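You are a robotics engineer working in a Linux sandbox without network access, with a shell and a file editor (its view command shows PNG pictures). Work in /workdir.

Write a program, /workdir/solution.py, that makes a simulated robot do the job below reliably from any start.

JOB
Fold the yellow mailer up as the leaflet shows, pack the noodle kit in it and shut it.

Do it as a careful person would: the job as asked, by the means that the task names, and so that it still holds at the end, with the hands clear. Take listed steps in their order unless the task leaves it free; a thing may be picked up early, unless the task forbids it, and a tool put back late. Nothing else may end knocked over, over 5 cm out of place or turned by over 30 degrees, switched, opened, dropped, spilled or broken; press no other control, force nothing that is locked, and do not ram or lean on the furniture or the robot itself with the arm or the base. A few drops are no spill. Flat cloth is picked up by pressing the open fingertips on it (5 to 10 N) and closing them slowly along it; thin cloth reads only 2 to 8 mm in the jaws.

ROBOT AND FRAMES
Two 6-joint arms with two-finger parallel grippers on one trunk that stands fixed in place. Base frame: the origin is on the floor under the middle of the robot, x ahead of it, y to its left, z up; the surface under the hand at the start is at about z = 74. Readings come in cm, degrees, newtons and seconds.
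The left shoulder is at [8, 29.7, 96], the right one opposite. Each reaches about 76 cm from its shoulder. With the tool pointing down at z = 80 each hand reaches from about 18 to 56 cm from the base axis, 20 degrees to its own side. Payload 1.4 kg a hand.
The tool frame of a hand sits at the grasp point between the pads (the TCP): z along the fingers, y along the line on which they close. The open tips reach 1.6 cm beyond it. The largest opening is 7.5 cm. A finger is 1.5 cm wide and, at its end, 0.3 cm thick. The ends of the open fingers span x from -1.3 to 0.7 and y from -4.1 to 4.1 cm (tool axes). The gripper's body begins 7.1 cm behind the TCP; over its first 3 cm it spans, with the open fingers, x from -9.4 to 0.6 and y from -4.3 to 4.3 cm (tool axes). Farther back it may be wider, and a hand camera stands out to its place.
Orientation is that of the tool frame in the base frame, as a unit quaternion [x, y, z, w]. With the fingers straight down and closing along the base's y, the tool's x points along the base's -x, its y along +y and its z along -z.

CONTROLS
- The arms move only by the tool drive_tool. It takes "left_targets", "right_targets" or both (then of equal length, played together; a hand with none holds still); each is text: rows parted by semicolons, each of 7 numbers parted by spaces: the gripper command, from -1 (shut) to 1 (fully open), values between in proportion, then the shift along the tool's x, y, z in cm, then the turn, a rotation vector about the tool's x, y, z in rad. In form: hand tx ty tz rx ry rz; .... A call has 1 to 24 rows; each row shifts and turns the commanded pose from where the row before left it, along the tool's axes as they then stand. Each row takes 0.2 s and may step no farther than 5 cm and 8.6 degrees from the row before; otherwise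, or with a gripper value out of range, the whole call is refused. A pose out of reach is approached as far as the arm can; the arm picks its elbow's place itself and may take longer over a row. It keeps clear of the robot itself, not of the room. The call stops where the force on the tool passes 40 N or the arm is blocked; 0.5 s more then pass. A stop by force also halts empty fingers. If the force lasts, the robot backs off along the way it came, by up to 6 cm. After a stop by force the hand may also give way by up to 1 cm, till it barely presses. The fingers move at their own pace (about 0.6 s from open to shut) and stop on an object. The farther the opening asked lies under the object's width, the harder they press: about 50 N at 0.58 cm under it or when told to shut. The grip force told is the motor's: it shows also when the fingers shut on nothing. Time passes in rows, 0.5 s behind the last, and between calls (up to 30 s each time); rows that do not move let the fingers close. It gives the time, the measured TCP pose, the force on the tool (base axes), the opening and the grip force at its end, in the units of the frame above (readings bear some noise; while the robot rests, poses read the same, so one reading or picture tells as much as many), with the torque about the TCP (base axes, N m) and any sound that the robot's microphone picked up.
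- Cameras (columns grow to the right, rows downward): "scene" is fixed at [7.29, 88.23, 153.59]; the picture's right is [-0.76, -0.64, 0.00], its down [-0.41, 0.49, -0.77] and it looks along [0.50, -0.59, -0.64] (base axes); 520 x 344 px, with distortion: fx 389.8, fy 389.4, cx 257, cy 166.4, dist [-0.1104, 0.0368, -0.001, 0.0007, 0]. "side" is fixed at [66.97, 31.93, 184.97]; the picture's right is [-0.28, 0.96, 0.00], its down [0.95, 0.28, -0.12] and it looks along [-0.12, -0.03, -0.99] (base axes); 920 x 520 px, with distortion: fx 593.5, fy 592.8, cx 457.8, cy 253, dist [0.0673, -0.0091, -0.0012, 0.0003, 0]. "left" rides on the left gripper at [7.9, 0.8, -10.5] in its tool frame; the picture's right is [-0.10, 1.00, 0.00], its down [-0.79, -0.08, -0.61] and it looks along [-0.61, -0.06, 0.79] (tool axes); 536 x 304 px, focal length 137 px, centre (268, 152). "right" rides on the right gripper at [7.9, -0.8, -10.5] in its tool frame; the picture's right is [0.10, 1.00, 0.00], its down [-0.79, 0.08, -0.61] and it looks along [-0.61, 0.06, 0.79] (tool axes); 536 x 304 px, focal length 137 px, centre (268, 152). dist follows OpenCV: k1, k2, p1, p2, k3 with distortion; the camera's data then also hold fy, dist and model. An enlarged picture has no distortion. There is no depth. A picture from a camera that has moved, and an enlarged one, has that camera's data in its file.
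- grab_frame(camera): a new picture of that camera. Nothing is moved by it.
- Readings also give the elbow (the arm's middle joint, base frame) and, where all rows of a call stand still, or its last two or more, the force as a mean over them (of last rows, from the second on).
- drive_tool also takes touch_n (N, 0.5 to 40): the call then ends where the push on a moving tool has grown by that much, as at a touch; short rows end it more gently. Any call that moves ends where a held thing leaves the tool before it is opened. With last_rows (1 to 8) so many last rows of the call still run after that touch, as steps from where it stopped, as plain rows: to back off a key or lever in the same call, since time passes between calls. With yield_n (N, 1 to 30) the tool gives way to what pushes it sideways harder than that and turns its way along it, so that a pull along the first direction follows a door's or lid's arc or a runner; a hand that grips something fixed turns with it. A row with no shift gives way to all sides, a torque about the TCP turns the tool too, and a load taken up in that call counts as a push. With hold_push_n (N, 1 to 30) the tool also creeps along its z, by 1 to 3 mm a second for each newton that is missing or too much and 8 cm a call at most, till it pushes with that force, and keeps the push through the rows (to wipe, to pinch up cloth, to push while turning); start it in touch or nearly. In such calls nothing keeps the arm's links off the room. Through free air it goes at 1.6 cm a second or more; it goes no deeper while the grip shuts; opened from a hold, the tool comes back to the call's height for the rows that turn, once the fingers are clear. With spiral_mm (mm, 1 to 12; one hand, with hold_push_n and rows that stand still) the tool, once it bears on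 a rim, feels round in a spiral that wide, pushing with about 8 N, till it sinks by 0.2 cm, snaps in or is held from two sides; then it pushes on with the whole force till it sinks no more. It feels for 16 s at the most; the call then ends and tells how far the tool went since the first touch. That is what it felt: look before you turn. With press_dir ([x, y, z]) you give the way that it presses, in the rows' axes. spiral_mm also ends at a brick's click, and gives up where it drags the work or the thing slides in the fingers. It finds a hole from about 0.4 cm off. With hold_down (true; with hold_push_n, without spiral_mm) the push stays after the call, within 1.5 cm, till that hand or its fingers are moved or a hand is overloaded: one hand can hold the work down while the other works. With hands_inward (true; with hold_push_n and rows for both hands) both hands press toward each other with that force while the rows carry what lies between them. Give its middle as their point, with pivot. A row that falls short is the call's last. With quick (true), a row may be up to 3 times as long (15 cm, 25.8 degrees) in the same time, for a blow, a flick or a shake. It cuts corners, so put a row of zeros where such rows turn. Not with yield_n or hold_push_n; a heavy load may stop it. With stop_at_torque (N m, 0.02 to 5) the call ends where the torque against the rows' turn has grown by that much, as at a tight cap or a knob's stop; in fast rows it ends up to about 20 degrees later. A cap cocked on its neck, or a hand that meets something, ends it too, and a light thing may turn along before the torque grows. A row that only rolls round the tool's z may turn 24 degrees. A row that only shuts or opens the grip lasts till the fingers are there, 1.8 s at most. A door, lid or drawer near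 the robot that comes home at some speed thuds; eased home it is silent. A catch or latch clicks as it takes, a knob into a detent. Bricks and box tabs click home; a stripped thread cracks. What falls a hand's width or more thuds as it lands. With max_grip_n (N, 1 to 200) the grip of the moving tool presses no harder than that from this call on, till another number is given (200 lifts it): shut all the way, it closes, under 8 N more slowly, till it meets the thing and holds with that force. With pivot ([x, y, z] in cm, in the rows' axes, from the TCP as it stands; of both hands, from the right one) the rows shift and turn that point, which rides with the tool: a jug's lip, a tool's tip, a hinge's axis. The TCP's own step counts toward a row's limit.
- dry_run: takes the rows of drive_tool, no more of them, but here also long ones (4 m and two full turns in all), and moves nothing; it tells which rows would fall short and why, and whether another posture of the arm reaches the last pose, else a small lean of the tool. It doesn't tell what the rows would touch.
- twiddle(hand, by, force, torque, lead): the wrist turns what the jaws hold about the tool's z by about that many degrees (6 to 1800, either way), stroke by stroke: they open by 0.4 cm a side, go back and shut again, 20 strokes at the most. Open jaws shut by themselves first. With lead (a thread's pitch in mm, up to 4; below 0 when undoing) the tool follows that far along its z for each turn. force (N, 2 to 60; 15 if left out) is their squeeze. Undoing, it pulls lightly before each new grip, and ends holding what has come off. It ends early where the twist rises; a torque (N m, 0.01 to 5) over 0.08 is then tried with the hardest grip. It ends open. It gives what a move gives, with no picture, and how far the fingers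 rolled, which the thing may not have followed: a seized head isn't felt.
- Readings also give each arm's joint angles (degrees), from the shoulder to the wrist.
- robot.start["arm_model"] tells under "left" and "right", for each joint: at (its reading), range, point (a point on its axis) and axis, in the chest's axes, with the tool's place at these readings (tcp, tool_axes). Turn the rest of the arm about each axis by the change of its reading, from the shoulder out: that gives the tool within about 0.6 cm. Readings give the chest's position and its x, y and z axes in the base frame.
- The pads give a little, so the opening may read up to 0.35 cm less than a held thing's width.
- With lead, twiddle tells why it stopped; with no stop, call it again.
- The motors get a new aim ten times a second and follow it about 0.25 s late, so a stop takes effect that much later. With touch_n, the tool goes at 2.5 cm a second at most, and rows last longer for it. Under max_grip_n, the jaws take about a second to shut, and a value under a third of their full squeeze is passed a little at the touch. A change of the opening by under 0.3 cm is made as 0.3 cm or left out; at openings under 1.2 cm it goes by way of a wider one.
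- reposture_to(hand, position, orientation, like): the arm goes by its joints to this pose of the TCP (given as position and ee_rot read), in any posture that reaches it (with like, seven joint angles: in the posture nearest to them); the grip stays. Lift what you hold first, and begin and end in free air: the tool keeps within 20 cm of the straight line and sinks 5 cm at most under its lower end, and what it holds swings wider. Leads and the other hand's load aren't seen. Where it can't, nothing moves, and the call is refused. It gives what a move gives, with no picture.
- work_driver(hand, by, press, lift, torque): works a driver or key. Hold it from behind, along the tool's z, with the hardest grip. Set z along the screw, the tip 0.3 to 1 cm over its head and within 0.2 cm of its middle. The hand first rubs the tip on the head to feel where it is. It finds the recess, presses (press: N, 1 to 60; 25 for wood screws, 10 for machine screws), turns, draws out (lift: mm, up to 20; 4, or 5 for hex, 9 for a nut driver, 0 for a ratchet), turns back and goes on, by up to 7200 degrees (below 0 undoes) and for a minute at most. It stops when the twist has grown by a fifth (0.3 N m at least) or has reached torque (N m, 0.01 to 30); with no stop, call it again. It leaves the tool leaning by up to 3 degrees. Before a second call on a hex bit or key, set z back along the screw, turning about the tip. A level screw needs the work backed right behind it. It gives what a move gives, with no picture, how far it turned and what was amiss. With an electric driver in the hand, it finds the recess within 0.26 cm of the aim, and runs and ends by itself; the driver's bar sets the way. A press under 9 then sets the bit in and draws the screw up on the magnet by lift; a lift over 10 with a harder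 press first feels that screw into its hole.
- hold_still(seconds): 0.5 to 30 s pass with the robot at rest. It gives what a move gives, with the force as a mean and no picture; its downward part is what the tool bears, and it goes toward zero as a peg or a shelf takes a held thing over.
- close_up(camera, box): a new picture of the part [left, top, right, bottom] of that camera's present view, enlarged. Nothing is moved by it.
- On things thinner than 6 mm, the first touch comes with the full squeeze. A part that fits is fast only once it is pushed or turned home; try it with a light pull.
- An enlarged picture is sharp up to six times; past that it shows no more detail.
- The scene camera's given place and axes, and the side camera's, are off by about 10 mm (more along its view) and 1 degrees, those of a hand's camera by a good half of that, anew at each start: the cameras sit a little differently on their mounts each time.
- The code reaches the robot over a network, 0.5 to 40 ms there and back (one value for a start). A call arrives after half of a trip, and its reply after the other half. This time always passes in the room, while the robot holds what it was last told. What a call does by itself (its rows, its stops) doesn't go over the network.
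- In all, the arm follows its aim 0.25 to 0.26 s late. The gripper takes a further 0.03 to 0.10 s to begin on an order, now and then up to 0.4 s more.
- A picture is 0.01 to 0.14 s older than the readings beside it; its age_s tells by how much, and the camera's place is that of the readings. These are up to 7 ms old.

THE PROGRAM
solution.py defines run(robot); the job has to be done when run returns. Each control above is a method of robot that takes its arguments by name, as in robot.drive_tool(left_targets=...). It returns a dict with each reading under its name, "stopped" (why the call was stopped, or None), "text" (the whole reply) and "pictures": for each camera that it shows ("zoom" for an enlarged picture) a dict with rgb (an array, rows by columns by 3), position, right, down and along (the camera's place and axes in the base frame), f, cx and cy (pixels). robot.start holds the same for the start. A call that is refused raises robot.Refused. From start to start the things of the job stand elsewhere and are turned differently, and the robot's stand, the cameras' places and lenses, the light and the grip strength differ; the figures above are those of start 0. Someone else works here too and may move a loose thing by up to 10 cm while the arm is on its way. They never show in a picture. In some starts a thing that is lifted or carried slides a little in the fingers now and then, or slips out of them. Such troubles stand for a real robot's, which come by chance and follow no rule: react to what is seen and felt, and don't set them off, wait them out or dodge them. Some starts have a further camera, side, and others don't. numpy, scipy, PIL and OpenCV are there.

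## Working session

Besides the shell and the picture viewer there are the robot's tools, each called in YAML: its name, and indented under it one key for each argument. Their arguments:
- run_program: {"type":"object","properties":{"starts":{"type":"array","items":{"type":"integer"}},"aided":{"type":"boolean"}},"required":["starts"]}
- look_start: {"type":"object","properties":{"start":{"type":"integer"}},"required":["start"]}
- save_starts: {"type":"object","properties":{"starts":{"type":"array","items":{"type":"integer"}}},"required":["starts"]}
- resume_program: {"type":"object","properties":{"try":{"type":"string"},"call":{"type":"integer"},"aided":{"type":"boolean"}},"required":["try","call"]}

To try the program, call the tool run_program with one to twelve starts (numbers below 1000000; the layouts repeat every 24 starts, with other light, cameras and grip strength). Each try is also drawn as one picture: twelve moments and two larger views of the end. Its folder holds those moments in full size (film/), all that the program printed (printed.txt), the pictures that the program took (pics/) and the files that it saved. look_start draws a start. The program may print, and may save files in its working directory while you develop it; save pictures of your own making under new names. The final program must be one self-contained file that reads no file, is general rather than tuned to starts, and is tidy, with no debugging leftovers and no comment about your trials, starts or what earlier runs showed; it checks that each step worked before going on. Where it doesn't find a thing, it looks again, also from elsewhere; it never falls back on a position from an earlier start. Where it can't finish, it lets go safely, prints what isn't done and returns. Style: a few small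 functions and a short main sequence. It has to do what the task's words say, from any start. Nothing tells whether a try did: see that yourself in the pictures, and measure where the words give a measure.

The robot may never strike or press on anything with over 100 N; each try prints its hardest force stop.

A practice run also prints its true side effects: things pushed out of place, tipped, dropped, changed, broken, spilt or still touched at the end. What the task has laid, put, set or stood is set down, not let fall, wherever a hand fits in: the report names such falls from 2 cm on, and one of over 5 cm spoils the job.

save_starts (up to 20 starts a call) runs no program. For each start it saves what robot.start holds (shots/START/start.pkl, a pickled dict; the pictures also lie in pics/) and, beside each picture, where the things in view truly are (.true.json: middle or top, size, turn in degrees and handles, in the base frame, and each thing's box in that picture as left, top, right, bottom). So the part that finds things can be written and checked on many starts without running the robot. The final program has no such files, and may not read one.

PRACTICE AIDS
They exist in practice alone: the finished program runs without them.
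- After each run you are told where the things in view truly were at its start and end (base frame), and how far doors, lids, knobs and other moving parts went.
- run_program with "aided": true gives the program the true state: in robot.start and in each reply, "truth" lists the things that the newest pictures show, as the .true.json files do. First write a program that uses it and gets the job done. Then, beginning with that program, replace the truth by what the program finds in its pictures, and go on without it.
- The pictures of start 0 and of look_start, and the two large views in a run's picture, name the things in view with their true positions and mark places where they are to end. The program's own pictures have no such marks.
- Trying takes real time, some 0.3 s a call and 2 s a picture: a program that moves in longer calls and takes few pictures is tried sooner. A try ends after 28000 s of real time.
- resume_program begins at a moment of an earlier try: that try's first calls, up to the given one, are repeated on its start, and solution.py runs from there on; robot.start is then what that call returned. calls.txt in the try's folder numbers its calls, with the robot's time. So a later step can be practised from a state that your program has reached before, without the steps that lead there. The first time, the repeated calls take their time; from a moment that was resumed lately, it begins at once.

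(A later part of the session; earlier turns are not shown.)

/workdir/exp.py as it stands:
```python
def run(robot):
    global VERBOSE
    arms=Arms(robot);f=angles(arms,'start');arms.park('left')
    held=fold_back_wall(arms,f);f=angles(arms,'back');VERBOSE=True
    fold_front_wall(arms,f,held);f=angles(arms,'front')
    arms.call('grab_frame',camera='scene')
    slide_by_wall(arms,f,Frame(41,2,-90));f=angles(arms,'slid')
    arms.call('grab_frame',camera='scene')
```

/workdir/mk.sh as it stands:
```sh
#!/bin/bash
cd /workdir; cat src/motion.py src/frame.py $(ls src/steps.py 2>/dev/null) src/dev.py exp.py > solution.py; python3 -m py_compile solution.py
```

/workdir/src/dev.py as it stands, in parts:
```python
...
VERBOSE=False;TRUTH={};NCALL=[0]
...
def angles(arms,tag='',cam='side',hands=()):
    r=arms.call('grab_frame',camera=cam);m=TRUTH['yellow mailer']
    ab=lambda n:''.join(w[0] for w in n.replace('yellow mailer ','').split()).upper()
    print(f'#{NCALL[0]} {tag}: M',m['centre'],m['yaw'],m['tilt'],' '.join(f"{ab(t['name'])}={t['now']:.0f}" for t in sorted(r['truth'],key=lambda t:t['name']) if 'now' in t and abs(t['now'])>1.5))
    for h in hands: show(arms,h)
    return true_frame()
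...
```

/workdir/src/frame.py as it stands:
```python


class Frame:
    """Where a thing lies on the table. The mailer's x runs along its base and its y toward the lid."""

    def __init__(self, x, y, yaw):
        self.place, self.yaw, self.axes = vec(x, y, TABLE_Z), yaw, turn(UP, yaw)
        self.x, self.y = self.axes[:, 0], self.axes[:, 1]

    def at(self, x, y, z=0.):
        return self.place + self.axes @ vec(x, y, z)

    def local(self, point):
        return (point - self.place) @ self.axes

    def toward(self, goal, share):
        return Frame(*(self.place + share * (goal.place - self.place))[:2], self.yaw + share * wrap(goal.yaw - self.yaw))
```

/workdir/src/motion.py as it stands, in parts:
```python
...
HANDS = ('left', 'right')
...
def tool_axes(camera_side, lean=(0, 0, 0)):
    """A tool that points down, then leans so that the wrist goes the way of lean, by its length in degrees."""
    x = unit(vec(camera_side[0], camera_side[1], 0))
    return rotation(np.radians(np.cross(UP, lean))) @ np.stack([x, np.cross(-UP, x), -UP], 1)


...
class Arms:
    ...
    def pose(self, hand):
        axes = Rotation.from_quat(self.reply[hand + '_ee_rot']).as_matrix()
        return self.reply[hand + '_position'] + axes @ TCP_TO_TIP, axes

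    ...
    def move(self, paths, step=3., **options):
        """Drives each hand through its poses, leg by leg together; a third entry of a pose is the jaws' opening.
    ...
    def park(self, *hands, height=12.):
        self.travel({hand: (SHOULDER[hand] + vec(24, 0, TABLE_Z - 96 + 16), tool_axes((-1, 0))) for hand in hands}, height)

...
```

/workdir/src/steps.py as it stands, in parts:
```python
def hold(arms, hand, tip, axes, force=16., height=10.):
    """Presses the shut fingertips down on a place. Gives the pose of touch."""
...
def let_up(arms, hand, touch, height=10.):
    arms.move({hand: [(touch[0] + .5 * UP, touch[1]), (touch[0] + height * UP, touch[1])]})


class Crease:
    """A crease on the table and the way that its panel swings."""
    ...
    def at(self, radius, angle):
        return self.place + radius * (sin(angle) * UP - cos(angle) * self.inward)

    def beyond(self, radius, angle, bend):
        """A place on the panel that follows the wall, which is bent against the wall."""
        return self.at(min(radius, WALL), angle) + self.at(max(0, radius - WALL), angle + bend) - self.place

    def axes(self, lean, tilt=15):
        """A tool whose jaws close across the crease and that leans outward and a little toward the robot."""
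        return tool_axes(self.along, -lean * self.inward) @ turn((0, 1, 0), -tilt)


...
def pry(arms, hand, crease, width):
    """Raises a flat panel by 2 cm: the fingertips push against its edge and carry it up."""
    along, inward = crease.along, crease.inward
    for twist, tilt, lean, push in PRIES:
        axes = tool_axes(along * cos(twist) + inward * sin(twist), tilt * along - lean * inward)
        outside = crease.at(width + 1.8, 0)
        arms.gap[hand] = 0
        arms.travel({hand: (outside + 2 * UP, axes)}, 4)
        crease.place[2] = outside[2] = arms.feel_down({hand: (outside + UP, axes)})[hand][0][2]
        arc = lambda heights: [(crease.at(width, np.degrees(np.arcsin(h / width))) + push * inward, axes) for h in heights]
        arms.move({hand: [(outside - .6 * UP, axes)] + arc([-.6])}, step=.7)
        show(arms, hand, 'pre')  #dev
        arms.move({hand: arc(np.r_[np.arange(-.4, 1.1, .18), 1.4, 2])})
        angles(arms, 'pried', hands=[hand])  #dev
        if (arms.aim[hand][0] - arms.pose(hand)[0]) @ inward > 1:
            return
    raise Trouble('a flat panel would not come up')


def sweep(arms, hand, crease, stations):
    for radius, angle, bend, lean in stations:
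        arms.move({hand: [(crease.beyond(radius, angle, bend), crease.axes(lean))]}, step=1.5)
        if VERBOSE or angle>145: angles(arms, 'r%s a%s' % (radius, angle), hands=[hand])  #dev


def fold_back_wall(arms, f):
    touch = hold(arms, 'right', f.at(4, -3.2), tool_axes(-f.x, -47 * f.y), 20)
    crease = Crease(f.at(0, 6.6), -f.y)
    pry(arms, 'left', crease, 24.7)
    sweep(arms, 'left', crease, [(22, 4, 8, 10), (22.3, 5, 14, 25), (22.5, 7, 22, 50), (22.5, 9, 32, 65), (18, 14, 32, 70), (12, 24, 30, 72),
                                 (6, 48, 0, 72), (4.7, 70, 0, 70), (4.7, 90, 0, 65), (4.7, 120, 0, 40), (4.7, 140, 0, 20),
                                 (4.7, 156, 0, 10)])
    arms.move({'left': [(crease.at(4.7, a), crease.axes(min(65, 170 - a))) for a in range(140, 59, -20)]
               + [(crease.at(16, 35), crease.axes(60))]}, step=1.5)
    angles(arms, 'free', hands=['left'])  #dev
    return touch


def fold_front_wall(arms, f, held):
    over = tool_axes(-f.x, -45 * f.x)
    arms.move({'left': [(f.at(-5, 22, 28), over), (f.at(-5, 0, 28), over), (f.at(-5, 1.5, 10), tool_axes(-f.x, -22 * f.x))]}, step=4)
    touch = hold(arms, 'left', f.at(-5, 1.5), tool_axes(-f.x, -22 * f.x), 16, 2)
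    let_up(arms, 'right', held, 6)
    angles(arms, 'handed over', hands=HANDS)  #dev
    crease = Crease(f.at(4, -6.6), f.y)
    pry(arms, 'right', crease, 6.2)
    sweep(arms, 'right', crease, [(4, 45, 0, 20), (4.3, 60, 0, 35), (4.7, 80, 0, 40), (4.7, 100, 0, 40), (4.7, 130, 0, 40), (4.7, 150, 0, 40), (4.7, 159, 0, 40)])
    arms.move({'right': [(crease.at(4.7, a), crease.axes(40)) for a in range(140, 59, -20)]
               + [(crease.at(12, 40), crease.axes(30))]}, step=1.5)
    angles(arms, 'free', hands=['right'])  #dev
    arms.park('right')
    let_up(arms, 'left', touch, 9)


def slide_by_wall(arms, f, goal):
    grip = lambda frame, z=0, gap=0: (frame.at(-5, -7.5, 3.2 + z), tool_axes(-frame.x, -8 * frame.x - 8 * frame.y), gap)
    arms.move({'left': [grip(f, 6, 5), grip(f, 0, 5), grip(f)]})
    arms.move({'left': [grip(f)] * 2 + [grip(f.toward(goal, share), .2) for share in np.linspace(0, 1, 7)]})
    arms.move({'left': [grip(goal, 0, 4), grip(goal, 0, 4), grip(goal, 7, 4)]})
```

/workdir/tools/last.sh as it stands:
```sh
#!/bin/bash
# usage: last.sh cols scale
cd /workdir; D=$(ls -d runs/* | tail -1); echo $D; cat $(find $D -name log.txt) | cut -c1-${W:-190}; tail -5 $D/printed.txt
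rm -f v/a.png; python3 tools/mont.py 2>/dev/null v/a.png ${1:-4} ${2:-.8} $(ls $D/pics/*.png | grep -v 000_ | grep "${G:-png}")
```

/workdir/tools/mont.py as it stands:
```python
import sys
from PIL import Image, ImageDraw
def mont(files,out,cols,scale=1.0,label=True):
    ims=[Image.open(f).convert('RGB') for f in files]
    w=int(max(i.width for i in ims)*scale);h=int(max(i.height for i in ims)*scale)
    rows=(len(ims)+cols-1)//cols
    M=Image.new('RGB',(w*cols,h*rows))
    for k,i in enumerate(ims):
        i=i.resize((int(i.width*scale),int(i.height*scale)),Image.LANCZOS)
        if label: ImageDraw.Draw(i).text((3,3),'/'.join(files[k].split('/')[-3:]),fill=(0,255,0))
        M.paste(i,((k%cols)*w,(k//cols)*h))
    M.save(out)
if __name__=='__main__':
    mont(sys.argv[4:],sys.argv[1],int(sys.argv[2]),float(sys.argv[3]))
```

```bash
cd /workdir; G=scene tools/last.sh 3 1
```

```text
runs/036_start10
#1 start: M [39.8, 0.1, 74.1] -10.0 0 
      pre l tip [-0.07 31.04 -0.18] aim [-0.1  28.08 -0.75] F [-0.18  9.11  4.1 ] w 0.0
#19 pried: M [39.9, 0.1, 74.1] -10.0 0 L=5 TF=5
       l tip [-0.14 30.84  2.15] aim [-0.1  28.    1.85] F [ 0.05  7.22 -0.5 ] w 0.0
#32 r4.7 a156: M [39.8, 0.0, 74.1] -10.0 0 BW=141 LBE=-4 L=3 RBE=-4 TF=18
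       l tip [0.14 3.21 2.35] aim [-0.02  2.4   1.77] F [-2.87  4.77 12.2 ] w 0.0
#34 free: M [39.8, 0.0, 74.1] -10.0 0 BW=70 L=15 TF=18
       l tip [ 0.18 19.66  9.23] aim [-0.02 19.8   9.03] F [-1.37 -1.46  0.7 ] w 0.0
#35 back: M [39.8, 0.0, 74.1] -10.0 0 BW=70 L=15 TF=18
#43 handed over: M [39.8, 0.0, 74.1] -10.0 0 BW=70 L=15
       l tip [-5.25  1.58  0.58] aim [-7.13  2.64 -0.7 ] F [-1.08 -0.8  23.2 ] w 0.0
       r tip [ 3.8  -3.21  6.88] aim [ 3.98 -3.1   6.75] F [ 0.86  0.86 -0.5 ] w 0.0
      pre r tip [  3.6  -11.86  -0.2 ] aim [ 4.   -9.57 -0.76] F [-0.43 -6.78  4.4 ] w 0.0
#54 pried: M [39.9, 0.1, 74.1] -9.0 0 BW=70 FW=17 L=15
       r tip [  3.55 -11.49   1.76] aim [ 3.75 -9.45  1.84] F [ 0.51 -3.87 -2.4 ] w 0.0
#56 r4 a45: M [39.9, 0.2, 74.1] -9.0 0 BW=70 FW=13 L=15
       r tip [  3.76 -11.77   2.09] aim [ 3.77 -9.71  2.67] F [ 2.43 -3.87 -0.8 ] w 0.0
#58 r4.3 a60: M [40.2, 0.8, 74.1] -6.0 0 BW=66 FW=17 L=15
       r tip [  3.59 -11.86   2.61] aim [ 3.07 -9.85  3.57] F [ 2.62 -4.85  0.1 ] w 0.0
#60 r4.7 a80: M [40.5, 1.7, 74.1] -2.0 0 BW=66 FW=25 L=15
       r tip [  3.37 -11.63   3.47] aim [ 2.29 -9.62  4.47] F [ 0.86 -7.57  1.5 ] w 0.0
#62 r4.7 a100: M [40.5, 2.7, 74.1] 2.0 0 BW=64 FW=32 L=15
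       r tip [  3.24 -11.19   3.94] aim [ 1.92 -9.16  4.47] F [ 1.08 -9.14  2.9 ] w 0.0
  !#63 stopped in row 2 (left hand): the force on the tool passed its limit at 40 N (the readings are from after the stop); the commanded pose is now the measured one
#64 r4.7 a130: M [40.4, 4.4, 74.1] 8.0 0 BW=64 FW=11 L=15
       r tip [  3.   -12.18   3.28] aim [  3.   -12.18   3.28] F [ 0.89 -0.13 -0.2 ] w 0.0
#66 r4.7 a150: M [40.4, 4.4, 74.1] 8.0 0 BW=64 FW=11 L=15
       r tip [ 1.54 -7.85  2.35] aim [ 1.82 -7.92  2.19] F [-0.4   0.06  0.7 ] w 0.0
#68 r4.7 a159: M [40.4, 4.4, 74.1] 8.0 0 BW=64 FW=11 L=15
       r tip [ 1.59 -7.49  1.7 ] aim [ 1.91 -7.61  1.53] F [ 0.52 -0.58  0.  ] w 0.0
#70 free: M [40.4, 4.4, 74.1] 8.0 0 BW=64 FW=11 L=15
       r tip [ -2.43 -20.22   7.67] aim [ -2.28 -20.53   7.56] F [-1.02 -0.06 -0.7 ] w 0.0
#73 front: M [40.5, 4.4, 74.1] 8.0 0 BW=64 FW=11 L=15 TF=18
#78 slid: M [40.1, 5.1, 74.1] 4.0 0 BW=55 FW=11 L=14 TF=18
```

```bash
cd /workdir && python3 - <<'EOF'
s=open('src/steps.py').read()
s=s.replace('''        if (arms.aim[hand][0] - arms.pose(hand)[0]) @ inward > 1:
            return
''','''        tip = arms.pose(hand)[0]
        if (arms.aim[hand][0] - tip) @ inward > 1:
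            crease.place += inward * (tip - crease.at(np.sqrt(width ** 2 - 4), 0)) @ inward * 1
            return
'''.replace("inward * (tip - crease.at(np.sqrt(width ** 2 - 4), 0)) @ inward * 1","(tip - crease.at(np.sqrt(width ** 2 - 4), 0)) @ inward * inward"))
old=s[s.index("def sweep"):s.index("def slide_by_wall")]
new='''def sweep(arms, hand, crease, stations):
    for radius, angle, bend, push, lean in stations:
        arms.move({hand: [(crease.beyond(radius, angle, bend) + push * crease.inward, crease.axes(lean))]}, step=1.5)
        if VERBOSE or angle>145: angles(arms, 'r%s a%s' % (radius, angle), hands=[hand])  #dev


def fold_back_wall(arms, f):
    touch = hold(arms, 'right', f.at(3, -3.2), tool_axes(-f.x, -47 * f.y), 20)
    crease = Crease(f.at(0, 6.6), -f.y)
    pry(arms, 'left', crease, 24.7)
    sweep(arms, 'left', crease, [(24.7, 5, 10, 1.8, 10), (24.7, 7, 18, 1.6, 35), (24.7, 9, 30, 1.5, 62), (22, 10, 32, 0, 68),
                                 (18, 14, 32, 0, 70), (12, 24, 30, 0, 72), (6, 48, 0, 0, 72), (4.7, 70, 0, 0, 70),
                                 (4.7, 90, 0, 0, 65), (4.7, 120, 0, 0, 40), (4.7, 140, 0, 0, 20), (4.7, 153, 0, 0, 10)])
    arms.move({'left': [(crease.at(4.7, a), crease.axes(min(65, 170 - a))) for a in range(140, 59, -20)]
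               + [(crease.at(16, 35), crease.axes(60))]}, step=1.5)
    angles(arms, 'free', hands=['left'])  #dev
    return touch


def fold_front_wall(arms, f, held):
    over, down = tool_axes(-f.x, -45 * f.x), tool_axes(-f.x, -25 * f.x)
    arms.move({'left': [(f.at(-5, 22, 28), over), (f.at(-5, 1.5, 28), over), (f.at(-5, 1.5, 10), down)]}, step=4)
    touch = hold(arms, 'left', f.at(-2.5, 1.5), down, 16, 2)
    let_up(arms, 'right', held, 6)
    angles(arms, 'handed over', hands=HANDS)  #dev
    crease = Crease(f.at(3, -6.6), f.y)
    pry(arms, 'right', crease, 6.2)
    sweep(arms, 'right', crease, [(6.2, 32, 0, 2, 5), (6.2, 46, 0, 1.8, 18), (6.1, 58, 0, 1.4, 32), (4.9, 85, 0, 0, 40),
                                  (4.7, 110, 0, 0, 40), (4.7, 135, 0, 0, 40), (4.7, 153, 0, 0, 40)])
    arms.move({'right': [(crease.at(4.7, a), crease.axes(40)) for a in range(140, 59, -20)]
               + [(crease.at(12, 40), crease.axes(30))]}, step=1.5)
    angles(arms, 'free', hands=['right'])  #dev
    arms.park('right')
    let_up(arms, 'left', touch, 9)


'''
s=s.replace(old,new)
open('src/steps.py','w').write(s)
EOF
sed -i 's/;arms.park(.left.)$/;arms.park("left");VERBOSE=True/' exp.py; ./mk.sh; grep -n "crease.place +=" src/steps.py
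```

```text
58:            crease.place += (tip - crease.at(np.sqrt(width ** 2 - 4), 0)) @ inward * inward
```

resume_program:
  try: "runs/016_start10"
  call: 52
  aided: true

```text
start 10: the program ran to its end; ended at 139 s after 90 calls; force stops 0; side effects: none; picture: runs/037_start10/film.png
truly, at the start (base frame, cm): yellow mailer middle [37.1, 2.7, 74.1], turned -106.0 degrees; noodle kit middle [67.0, -23.2, 75.9], turned 130.0 degrees; yellow mailer inside top [37.5, 2.6, 74.2], turned -106.0 degrees; yellow mailer right inner wall middle [31.6, -16.9, 74.1], turned to 0.0 degrees (shut 90.0, open 0.0); yellow mailer right wall top middle [32.5, -13.7, 74.1], turned to 0.0 degrees (shut 90.0, open 0.0); yellow mailer right back ear middle [42.7, -12.7, 74.1], turned to 0.0 degrees (shut 90.0, open 0.0); yellow mailer right outer wall middle [33.4, -10.5, 74.1], turned to 0.0 degrees (shut 90.0, open 0.0); yellow mailer left front ear middle [31.5, 18.1, 74.1], turned to -0.0 degrees (shut 90.0, open 0.0); yellow mailer front wall middle [27.8, 5.3, 74.1], turned to 0.0 degrees (shut 90.0, open 0.0); yellow mailer left outer wall middle [40.8, 15.9, 74.1], turned to 0.0 degrees (shut 90.0, open 0.0); yellow mailer left wall top middle [41.7, 19.1, 74.1], turned to 0.0 degrees (shut 90.0, open 0.0); yellow mailer right lid wing middle [52.6, -14.3, 74.1], turned to 0.0 degrees (shut 90.0, open 0.0); yellow mailer left inner wall middle [42.6, 22.3, 74.1], turned to 0.0 degrees (shut 90.0, open 0.0); yellow mailer right front ear middle [24.3, -7.5, 74.1], turned to -0.0 degrees (shut 90.0, open 0.0); yellow mailer left back ear middle [49.9, 12.9, 74.1], turned to 0.0 degrees (shut 90.0, open 0.0); yellow mailer back wall middle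 [46.4, 0.1, 74.1], turned to -0.0 degrees (shut 90.0, open 0.0)
truly, at the end (base frame, cm): yellow mailer middle [39.9, 1.2, 74.1], turned -17.0 degrees; noodle kit middle [67.0, -23.2, 75.9], turned 130.0 degrees; yellow mailer inside top [40.0, 1.6, 74.2], turned -17.0 degrees; yellow mailer left lid wing middle [32.0, 16.9, 85.4], turned to 0.2 degrees (shut 90.0, open 0.0); yellow mailer lid middle [43.6, 13.2, 85.1], turned to 14.6 degrees (shut 90.0, open 0.0); yellow mailer left back ear middle [29.6, 13.1, 76.5], turned to -0.9 degrees (shut 90.0, open 0.0); yellow mailer back wall middle [42.3, 9.2, 76.6], turned to 53.9 degrees (shut 90.0, open 0.0); yellow mailer left outer wall middle [26.8, 5.2, 74.1], turned to 0.1 degrees (shut 90.0, open 0.0); yellow mailer left wall top middle [23.6, 6.2, 74.1], turned to 0.3 degrees (shut 90.0, open 0.0); yellow mailer tuck flap middle [44.6, 16.5, 93.8], turned to 0.5 degrees (shut 90.0, open 0.0); yellow mailer left inner wall middle [20.4, 7.2, 74.1], turned to -0.1 degrees (shut 90.0, open 0.0); yellow mailer left front ear middle [24.3, -4.0, 74.2], turned to 0.0 degrees (shut 90.0, open 0.0); yellow mailer front wall middle [37.0, -8.1, 74.2], turned to 2.7 degrees (shut 90.0, open 0.0); yellow mailer right lid wing middle [55.2, 9.7, 85.4], turned to 0.4 degrees (shut 90.0, open 0.0); yellow mailer right back ear middle [55.0, 5.3, 76.5], turned to -0.9 degrees (shut 90.0, open 0.0); yellow mailer right outer wall middle [52.9, -2.9, 74.1], turned to 0.1 degrees (shut 90.0, open 0.0)
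truly, parts that move: yellow mailer right inner wall turns from 90 (shut) to 0 (open) degrees: 0 at the start, 0 to 0 on the way, 0 at the end; yellow mailer right wall top turns from 90 (shut) to 0 (open) degrees: 0 at the start, 0 to 0 on the way, 0 at the end; yellow mailer right back ear turns from 90 (shut) to 0 (open) degrees: 0 at the start, -4.6 to 0.3 on the way, -0.9 at the end; yellow mailer right outer wall turns from 90 (shut) to 0 (open) degrees: 0 at the start, 0 to 0.3 on the way, 0.1 at the end; yellow mailer left front ear turns from 90 (shut) to 0 (open) degrees: -0 at the start, -0 to 0.1 on the way, 0 at the end; yellow mailer front wall turns from 90 (shut) to 0 (open) degrees: 0 at the start, 0 to 17.6 on the way, 2.7 at the end; yellow mailer left outer wall turns from 90 (shut) to 0 (open) degrees: 0 at the start, 0 to 0.1 on the way, 0.1 at the end; yellow mailer left wall top turns from 90 (shut) to 0 (open) degrees: 0 at the start, 0 to 0.4 on the way, 0.3 at the end
```

```bash
cd /workdir; G=scene tools/last.sh 3 1
```

```text
runs/037_start10
#1 start: M [39.8, 0.1, 74.1] -10.0 0 
      pre l tip [ 0.01 31.05 -0.18] aim [-0.1  28.08 -0.72] F [0.66 8.95 4.3 ] w 0.0
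#19 pried: M [39.8, 0.0, 74.1] -10.0 0 L=5 TF=4
       l tip [ 0.04 30.88  2.14] aim [-0.02 28.12  1.88] F [0.95 7.28 0.  ] w 0.0
#21 r24.7 a5: M [39.8, 0.0, 74.1] -10.0 0 BW=3 L=9 TF=5
       l tip [ 0.17 30.71  5.07] aim [-0.02 28.51  5.21] F [0.53 6.79 0.3 ] w 0.0
#23 r24.7 a7: M [39.8, -0.1, 74.1] -10.0 0 L=21 TF=12
       l tip [-0.1  29.78  7.69] aim [-0.03 27.68  8.46] F [-2.82  6.2   2.4 ] w 0.0
#25 r24.7 a9: M [39.8, -0.1, 74.1] -10.0 0 BW=16 L=23 TF=6
       l tip [-0.14 25.58 12.24] aim [-0.03 25.36 12.5 ] F [-1.56 -2.1   0.7 ] w 0.0
#27 r22 a10: M [39.8, -0.1, 74.1] -10.0 0 BW=17 L=22 TF=5
       l tip [-0.15 24.48 11.35] aim [-0.03 24.21 11.53] F [-1.53  0.03  0.7 ] w 0.0
#29 r18 a14: M [39.8, -0.1, 74.1] -10.0 0 BW=12 L=35 TF=2
       l tip [-0.09 20.7   9.67] aim [-0.03 20.57  9.87] F [ 1.03  2.21 -1.4 ] w 0.0
#31 r12 a24: M [39.8, -0.1, 74.1] -10.0 0 BW=18 L=39 TF=2
       l tip [-0.01 15.77  6.86] aim [-0.03 15.43  7.1 ] F [ 0.72  3.38 -1.5 ] w 0.0
#33 r6 a48: M [39.8, -0.1, 74.1] -10.0 0 BW=42 L=15
       l tip [ 0.21 10.8   4.45] aim [-0.03 10.38  4.34] F [-0.35  2.58 -0.7 ] w 0.0
#35 r4.7 a70: M [39.8, -0.1, 74.1] -10.0 0 BW=56 L=16
       l tip [0.17 8.55 3.89] aim [-0.03  7.97  4.3 ] F [ 1.05  3.84 -1.8 ] w 0.0
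#37 r4.7 a90: M [39.8, -0.1, 74.1] -10.0 0 BW=83 L=16
       l tip [0.18 6.89 4.13] aim [-0.03  6.36  4.58] F [ 2.32  3.56 -0.8 ] w 0.0
#39 r4.7 a120: M [39.8, -0.1, 74.1] -10.0 0 BW=122 L=16
       l tip [0.14 4.46 3.63] aim [-0.03  4.01  3.95] F [-0.46  3.17 -0.2 ] w 0.0
#41 r4.7 a140: M [39.8, -0.1, 74.1] -10.0 0 BW=136 L=13
       l tip [0.24 3.42 3.01] aim [-0.03  2.76  2.91] F [-1.09  2.75  2.6 ] w 0.0
#43 r4.7 a153: M [39.8, -0.1, 74.1] -10.0 0 BW=141 LBE=-5 L=6 RBE=-5
       l tip [0.14 3.02 2.53] aim [-0.03  2.17  2.02] F [-1.33  2.91 10.6 ] w 0.0
#45 free: M [39.8, -0.1, 74.1] -10.0 0 BW=72 L=17
       l tip [ 0.11 19.31  9.14] aim [-0.03 19.47  9.06] F [-1.18 -0.82  0.1 ] w 0.0
#46 back: M [39.8, -0.1, 74.1] -10.0 0 BW=72 L=17
#54 handed over: M [39.8, -0.1, 74.1] -10.0 0 BW=72 L=17
       l tip [-2.83  1.68  0.68] aim [-4.99  2.71 -0.94] F [-0.65 -0.32 21.7 ] w 0.0
       r tip [ 2.81 -3.21  6.92] aim [ 2.97 -3.    6.75] F [ 0.82  0.55 -0.9 ] w 0.0
      pre r tip [  2.6  -11.97  -0.2 ] aim [ 3.   -9.57 -0.75] F [ 0.43 -5.91  5.7 ] w 0.0
#65 pried: M [39.8, -0.1, 74.1] -10.0 0 BW=72 FW=18 L=17
       r tip [  2.66 -11.49   1.8 ] aim [ 3.   -9.27  1.85] F [ 0.6  -4.56 -2.  ] w 0.0
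#67 r6.2 a32: M [39.8, -0.1, 74.1] -10.0 0 BW=72 FW=3 L=17
       r tip [ 3.05 -9.14  3.21] aim [ 3.   -8.88  3.14] F [ 0.65  0.93 -0.4 ] w 0.0
#69 r6.2 a46: M [39.8, -0.1, 74.1] -10.0 0 BW=72 FW=3 L=17
       r tip [ 3.07 -8.3   4.41] aim [ 3.   -8.12  4.31] F [ 1.35  1.56 -0.3 ] w 0.0
#71 r6.1 a58: M [39.8, -0.1, 74.1] -10.0 0 BW=72 FW=3 L=17
       r tip [ 3.03 -7.59  5.02] aim [ 3.   -7.45  5.03] F [ 1.62  0.59 -0.4 ] w 0.0
#73 r4.9 a85: M [39.8, -0.1, 74.1] -10.0 0 BW=72 FW=3 L=17
       r tip [ 3.21 -6.25  4.96] aim [ 3.   -6.05  4.74] F [-0.22  0.67  0.1 ] w 0.0
#75 r4.7 a110: M [39.8, -0.1, 74.1] -10.0 0 BW=72 FW=3 L=17
       r tip [ 2.84 -4.28  4.5 ] aim [ 3.   -4.01  4.27] F [-0.81 -0.04 -0.3 ] w 0.0
#77 r4.7 a135: M [39.8, -0.1, 74.1] -10.0 0 BW=72 FW=3 L=17
       r tip [ 2.86 -2.5   3.26] aim [ 3.   -2.29  3.18] F [-0.2  -1.15  0.1 ] w 0.0
#79 r4.7 a153: M [39.8, -0.1, 74.1] -10.0 0 BW=72 FW=3 L=17
       r tip [ 2.94 -1.63  2.06] aim [ 3.   -1.43  1.99] F [-1.29 -1.34  0.9 ] w 0.0
#81 free: M [39.8, -0.1, 74.1] -10.0 0 BW=72 FW=3 L=17
       r tip [  2.96 -14.86   7.62] aim [  3.   -14.81   7.57] F [-0.03 -0.41  0.  ] w 0.0
#84 front: M [39.8, -0.1, 74.1] -10.0 0 BW=72 FW=3 L=17
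#89 slid: M [39.9, 1.2, 74.1] -17.0 0 BW=54 FW=3 L=15
```

```bash
cd /workdir; ls; cat mk.sh; wc -l src/*; cat src/motion.py
```

```text
__pycache__
exp.py
mk.sh
pics
runs
shots
solution.py
src
start0
t.py
tools
v
#!/bin/bash
cd /workdir; cat src/motion.py src/frame.py $(ls src/steps.py 2>/dev/null) src/dev.py exp.py > solution.py; python3 -m py_compile solution.py
   33 src/dev.py
   17 src/frame.py
  208 src/motion.py
  103 src/steps.py
  361 total
import cv2
import numpy as np
from scipy.optimize import least_squares
from scipy.spatial.transform import Rotation

HANDS = ('left', 'right')
UP = np.array([0., 0., 1.])
TABLE_Z = 74.


class Trouble(Exception):
    """A step that could not be done."""


def vec(*values):
    return np.array(values, float)


def unit(v):
    return v / np.linalg.norm(v)


def sin(degrees):
    return np.sin(np.radians(degrees))


def cos(degrees):
    return np.cos(np.radians(degrees))


def wrap(degrees):
    return (degrees + 180) % 360 - 180


def rotation(radians):
    return cv2.Rodrigues(np.asarray(radians, float))[0]


def turn(axis, degrees):
    return rotation(np.radians(degrees) * unit(np.asarray(axis, float)))


def turn_between(first, second):
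    """The rotation vector from one orientation to another, in the axes of the first."""
    return Rotation.from_matrix(first.T @ second).as_rotvec()


def other(hand):
    return HANDS[hand == 'left']


def tool_axes(camera_side, lean=(0, 0, 0)):
    """A tool that points down, then leans so that the wrist goes the way of lean, by its length in degrees."""
    x = unit(vec(camera_side[0], camera_side[1], 0))
    return rotation(np.radians(np.cross(UP, lean))) @ np.stack([x, np.cross(-UP, x), -UP], 1)


# ---- The arm: a pose is (place of the fingertips' end, orientation) ----

SHOULDER = {'left': vec(6, 30, 96), 'right': vec(6, -30, 96)}
UPPER_ARM, FOREARM, ELBOW_BEND, WRIST = 26.4, 25.23, np.radians(13.75), 7.39
WRIST_TO_TIP, TCP_TO_TIP = vec(4.38, 0, 18.25), vec(0, 0, 1.6)
WIDEST = 7.5
JOINT_LOW = np.radians([-140, -88, 22, -88, -88, -118])
JOINT_HIGH = np.radians([140, 118, 175, 88, 88, 118])
JOINT_STIFFNESS = vec(22000, 22000, 22000, 1750, 1400, 800)


def forward(hand, q):
    """The pose at these joint angles, and how the fingertips move with each joint."""
    swing = rotation(q[0] * UP)
    shoulder = SHOULDER[hand] + 2 * swing[:, 0]
    elbow = shoulder + UPPER_ARM * swing @ vec(np.sin(q[1]), 0, np.cos(q[1]))
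    fore = q[1] + q[2] - ELBOW_BEND
    pitch_joint = elbow + FOREARM * swing @ vec(np.sin(fore), 0, np.cos(fore))
    pitched = swing @ rotation([0, q[1:4].sum(), 0])
    wrist = pitch_joint + WRIST * pitched[:, 2]
    axes = pitched @ rotation([q[4], 0, 0]) @ rotation([0, 0, q[5]])
    tip = wrist + axes @ WRIST_TO_TIP
    points = np.array([SHOULDER[hand], shoulder, elbow, pitch_joint, wrist, wrist])
    hinges = np.array([UP] + 3 * [swing[:, 1]] + [pitched[:, 0], axes[:, 2]])
    return (tip, axes), np.cross(hinges, tip - points)


def joints(hand, pose):
    """The joint angles of a pose; beyond the arm's length the elbow comes out below its range."""
    wrist = pose[0] - pose[1] @ WRIST_TO_TIP - SHOULDER[hand]
    swing = np.arctan2(wrist[1], wrist[0])
    axes = rotation(-swing * UP) @ pose[1]
    pitch = np.arctan2(axes[0, 2], axes[2, 2]) % (2 * np.pi)
    out = np.hypot(*wrist[:2]) - 2 - WRIST * np.sin(pitch)
    up = wrist[2] - WRIST * np.cos(pitch)
    bend = np.arccos(np.clip((out ** 2 + up ** 2 - UPPER_ARM ** 2 - FOREARM ** 2) / (2 * UPPER_ARM * FOREARM), -1, 1))
    lift = np.arctan2(out, up) - np.arctan2(FOREARM * np.sin(bend), UPPER_ARM + FOREARM * np.cos(bend))
    elbow = bend + ELBOW_BEND
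    return vec(swing, lift, elbow, pitch - lift - elbow,
               np.arcsin(np.clip(-axes[1, 2], -1, 1)), np.arctan2(axes[1, 0], axes[1, 1]))


def slack(hand, pose):
    """Degrees by which the pose keeps off the nearest joint limit."""
    q = joints(hand, pose)
    return np.degrees(min((q - JOINT_LOW).min(), (JOINT_HIGH - q).min()))


def loaded(hand, pose, force):
    """The aim with which the soft arm stands at a pose while it exerts a force there."""
    q = joints(hand, pose)
    return forward(hand, q + forward(hand, q)[1] @ force / JOINT_STIFFNESS)[0]


def blend(first, second, share):
    return (first[0] + share * (second[0] - first[0]),
            first[1] @ rotation(share * turn_between(first[1], second[1])))


def row_text(first, second):
    grip = np.clip(2 * second[2] / WIDEST - 1, -1, 1)
    shift = first[1].T @ (second[0] - second[1] @ TCP_TO_TIP - first[0]) + TCP_TO_TIP
    return ' '.join('%.5f' % v for v in (grip, *shift, *turn_between(first[1], second[1])))


class Arms:
    """Both arms, driven to absolute poses."""

    def __init__(self, robot):
        self.robot, self.reply = robot, robot.start
        self.aim = {hand: self.pose(hand) for hand in HANDS}
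        self.gap = {hand: WIDEST if self.width(hand) > 4 else 0. for hand in HANDS}

    def call(self, control, **arguments):
        reply = getattr(self.robot, control)(**arguments)
        if 'left_position' in reply:
            self.reply = reply
        return reply

    def pose(self, hand):
        axes = Rotation.from_quat(self.reply[hand + '_ee_rot']).as_matrix()
        return self.reply[hand + '_position'] + axes @ TCP_TO_TIP, axes

    def force(self, hand):
        return vec(*self.reply[hand + '_ft_force'])

    def width(self, hand):
        return self.reply[hand + '_gripper_width']

    def move(self, paths, step=3., **options):
        """Drives each hand through its poses, leg by leg together; a third entry of a pose is the jaws' opening.
        Tells whether all rows ran in full."""
        rows = {hand: [(*self.aim[hand], self.gap[hand])] for hand in paths}
        for leg in range(max(map(len, paths.values()))):
            ends = {hand: (rows[hand][-1], (*path[min(leg, len(path) - 1)], rows[hand][-1][2]))
                    for hand, path in paths.items()}
            count = int(np.ceil(max(max(np.linalg.norm(b[0] - a[0]) / step, 1, abs(b[2] - a[2]) / step,
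                                        np.linalg.norm(turn_between(a[1], b[1])) / .12) for a, b in ends.values())))
            for hand, (a, b) in ends.items():
                rows[hand] += [(*blend(a, b, share), a[2] + share * (b[2] - a[2]))
                               for share in np.arange(1, count + 1) / count]
        total = len(rows[hand]) - 1
        for first in range(0, total, 24):
            last = min(total, first + 24)
            targets = {hand + '_targets': ';'.join(row_text(*rows[hand][k:k + 2]) for k in range(first, last))
                       for hand in paths}
            reply = self.call('drive_tool', **targets, **options)
            self.aim.update({hand: rows[hand][last][:2] for hand in paths})
            self.gap.update({hand: rows[hand][last][2] for hand in paths})
            if reply['stopped'] or 'out of reach' in reply['text']:
                for hand in paths:
                    self.aim_afresh(hand, reply['stopped'])
                return False
        return True

    def aim_afresh(self, hand, stopped):
        """Makes the aim known again after a call that ended early."""
        self.aim[hand] = self.pose(hand)
        if not stopped:
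            try:
                self.call('reposture_to', hand=hand, position=list(self.reply[hand + '_position']),
                          orientation=list(self.reply[hand + '_ee_rot']))
            except self.robot.Refused:
                pass

    def route(self, hand, pose, height):
        """Poses that lead up to a height, across by the joints, and down to a pose."""
        ends = [(vec(*tip[:2], max(tip[2], TABLE_Z + height)), axes) for tip, axes in (self.aim[hand], pose[:2])]
        first, last = (np.clip(joints(hand, end), JOINT_LOW, JOINT_HIGH) for end in ends)
        across = [forward(hand, first + share * (last - first))[0] for share in np.linspace(0, 1, 5)]
        return across + [pose]

    def travel(self, poses, height=10.):
        return self.move({hand: self.route(hand, pose, height) for hand, pose in poses.items()}, step=4.)

    def park(self, *hands, height=12.):
        self.travel({hand: (SHOULDER[hand] + vec(24, 0, TABLE_Z - 96 + 16), tool_axes((-1, 0))) for hand in hands}, height)

    def feel_down(self, poses):
        """Lowers hands from about a centimetre above a surface until they touch it. Gives the poses of touch."""
        self.move({hand: [pose] for hand, pose in poses.items()}, step=1.5)
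        free = {hand: self.force(hand) for hand in poses}
        touch = {}
        for depth in np.arange(.3, 3.1, .3):
            self.move({hand: [(tip - depth * UP, axes)] for hand, (tip, axes) in poses.items() if hand not in touch})
            for hand in set(poses) - set(touch):
                if (self.force(hand) - free[hand])[2] > 3.5:
                    touch[hand] = (vec(*poses[hand][0][:2], self.pose(hand)[0][2]), poses[hand][1])
            if len(touch) == len(poses):
                return touch
        raise Trouble('there was nothing to touch under the hand')
```

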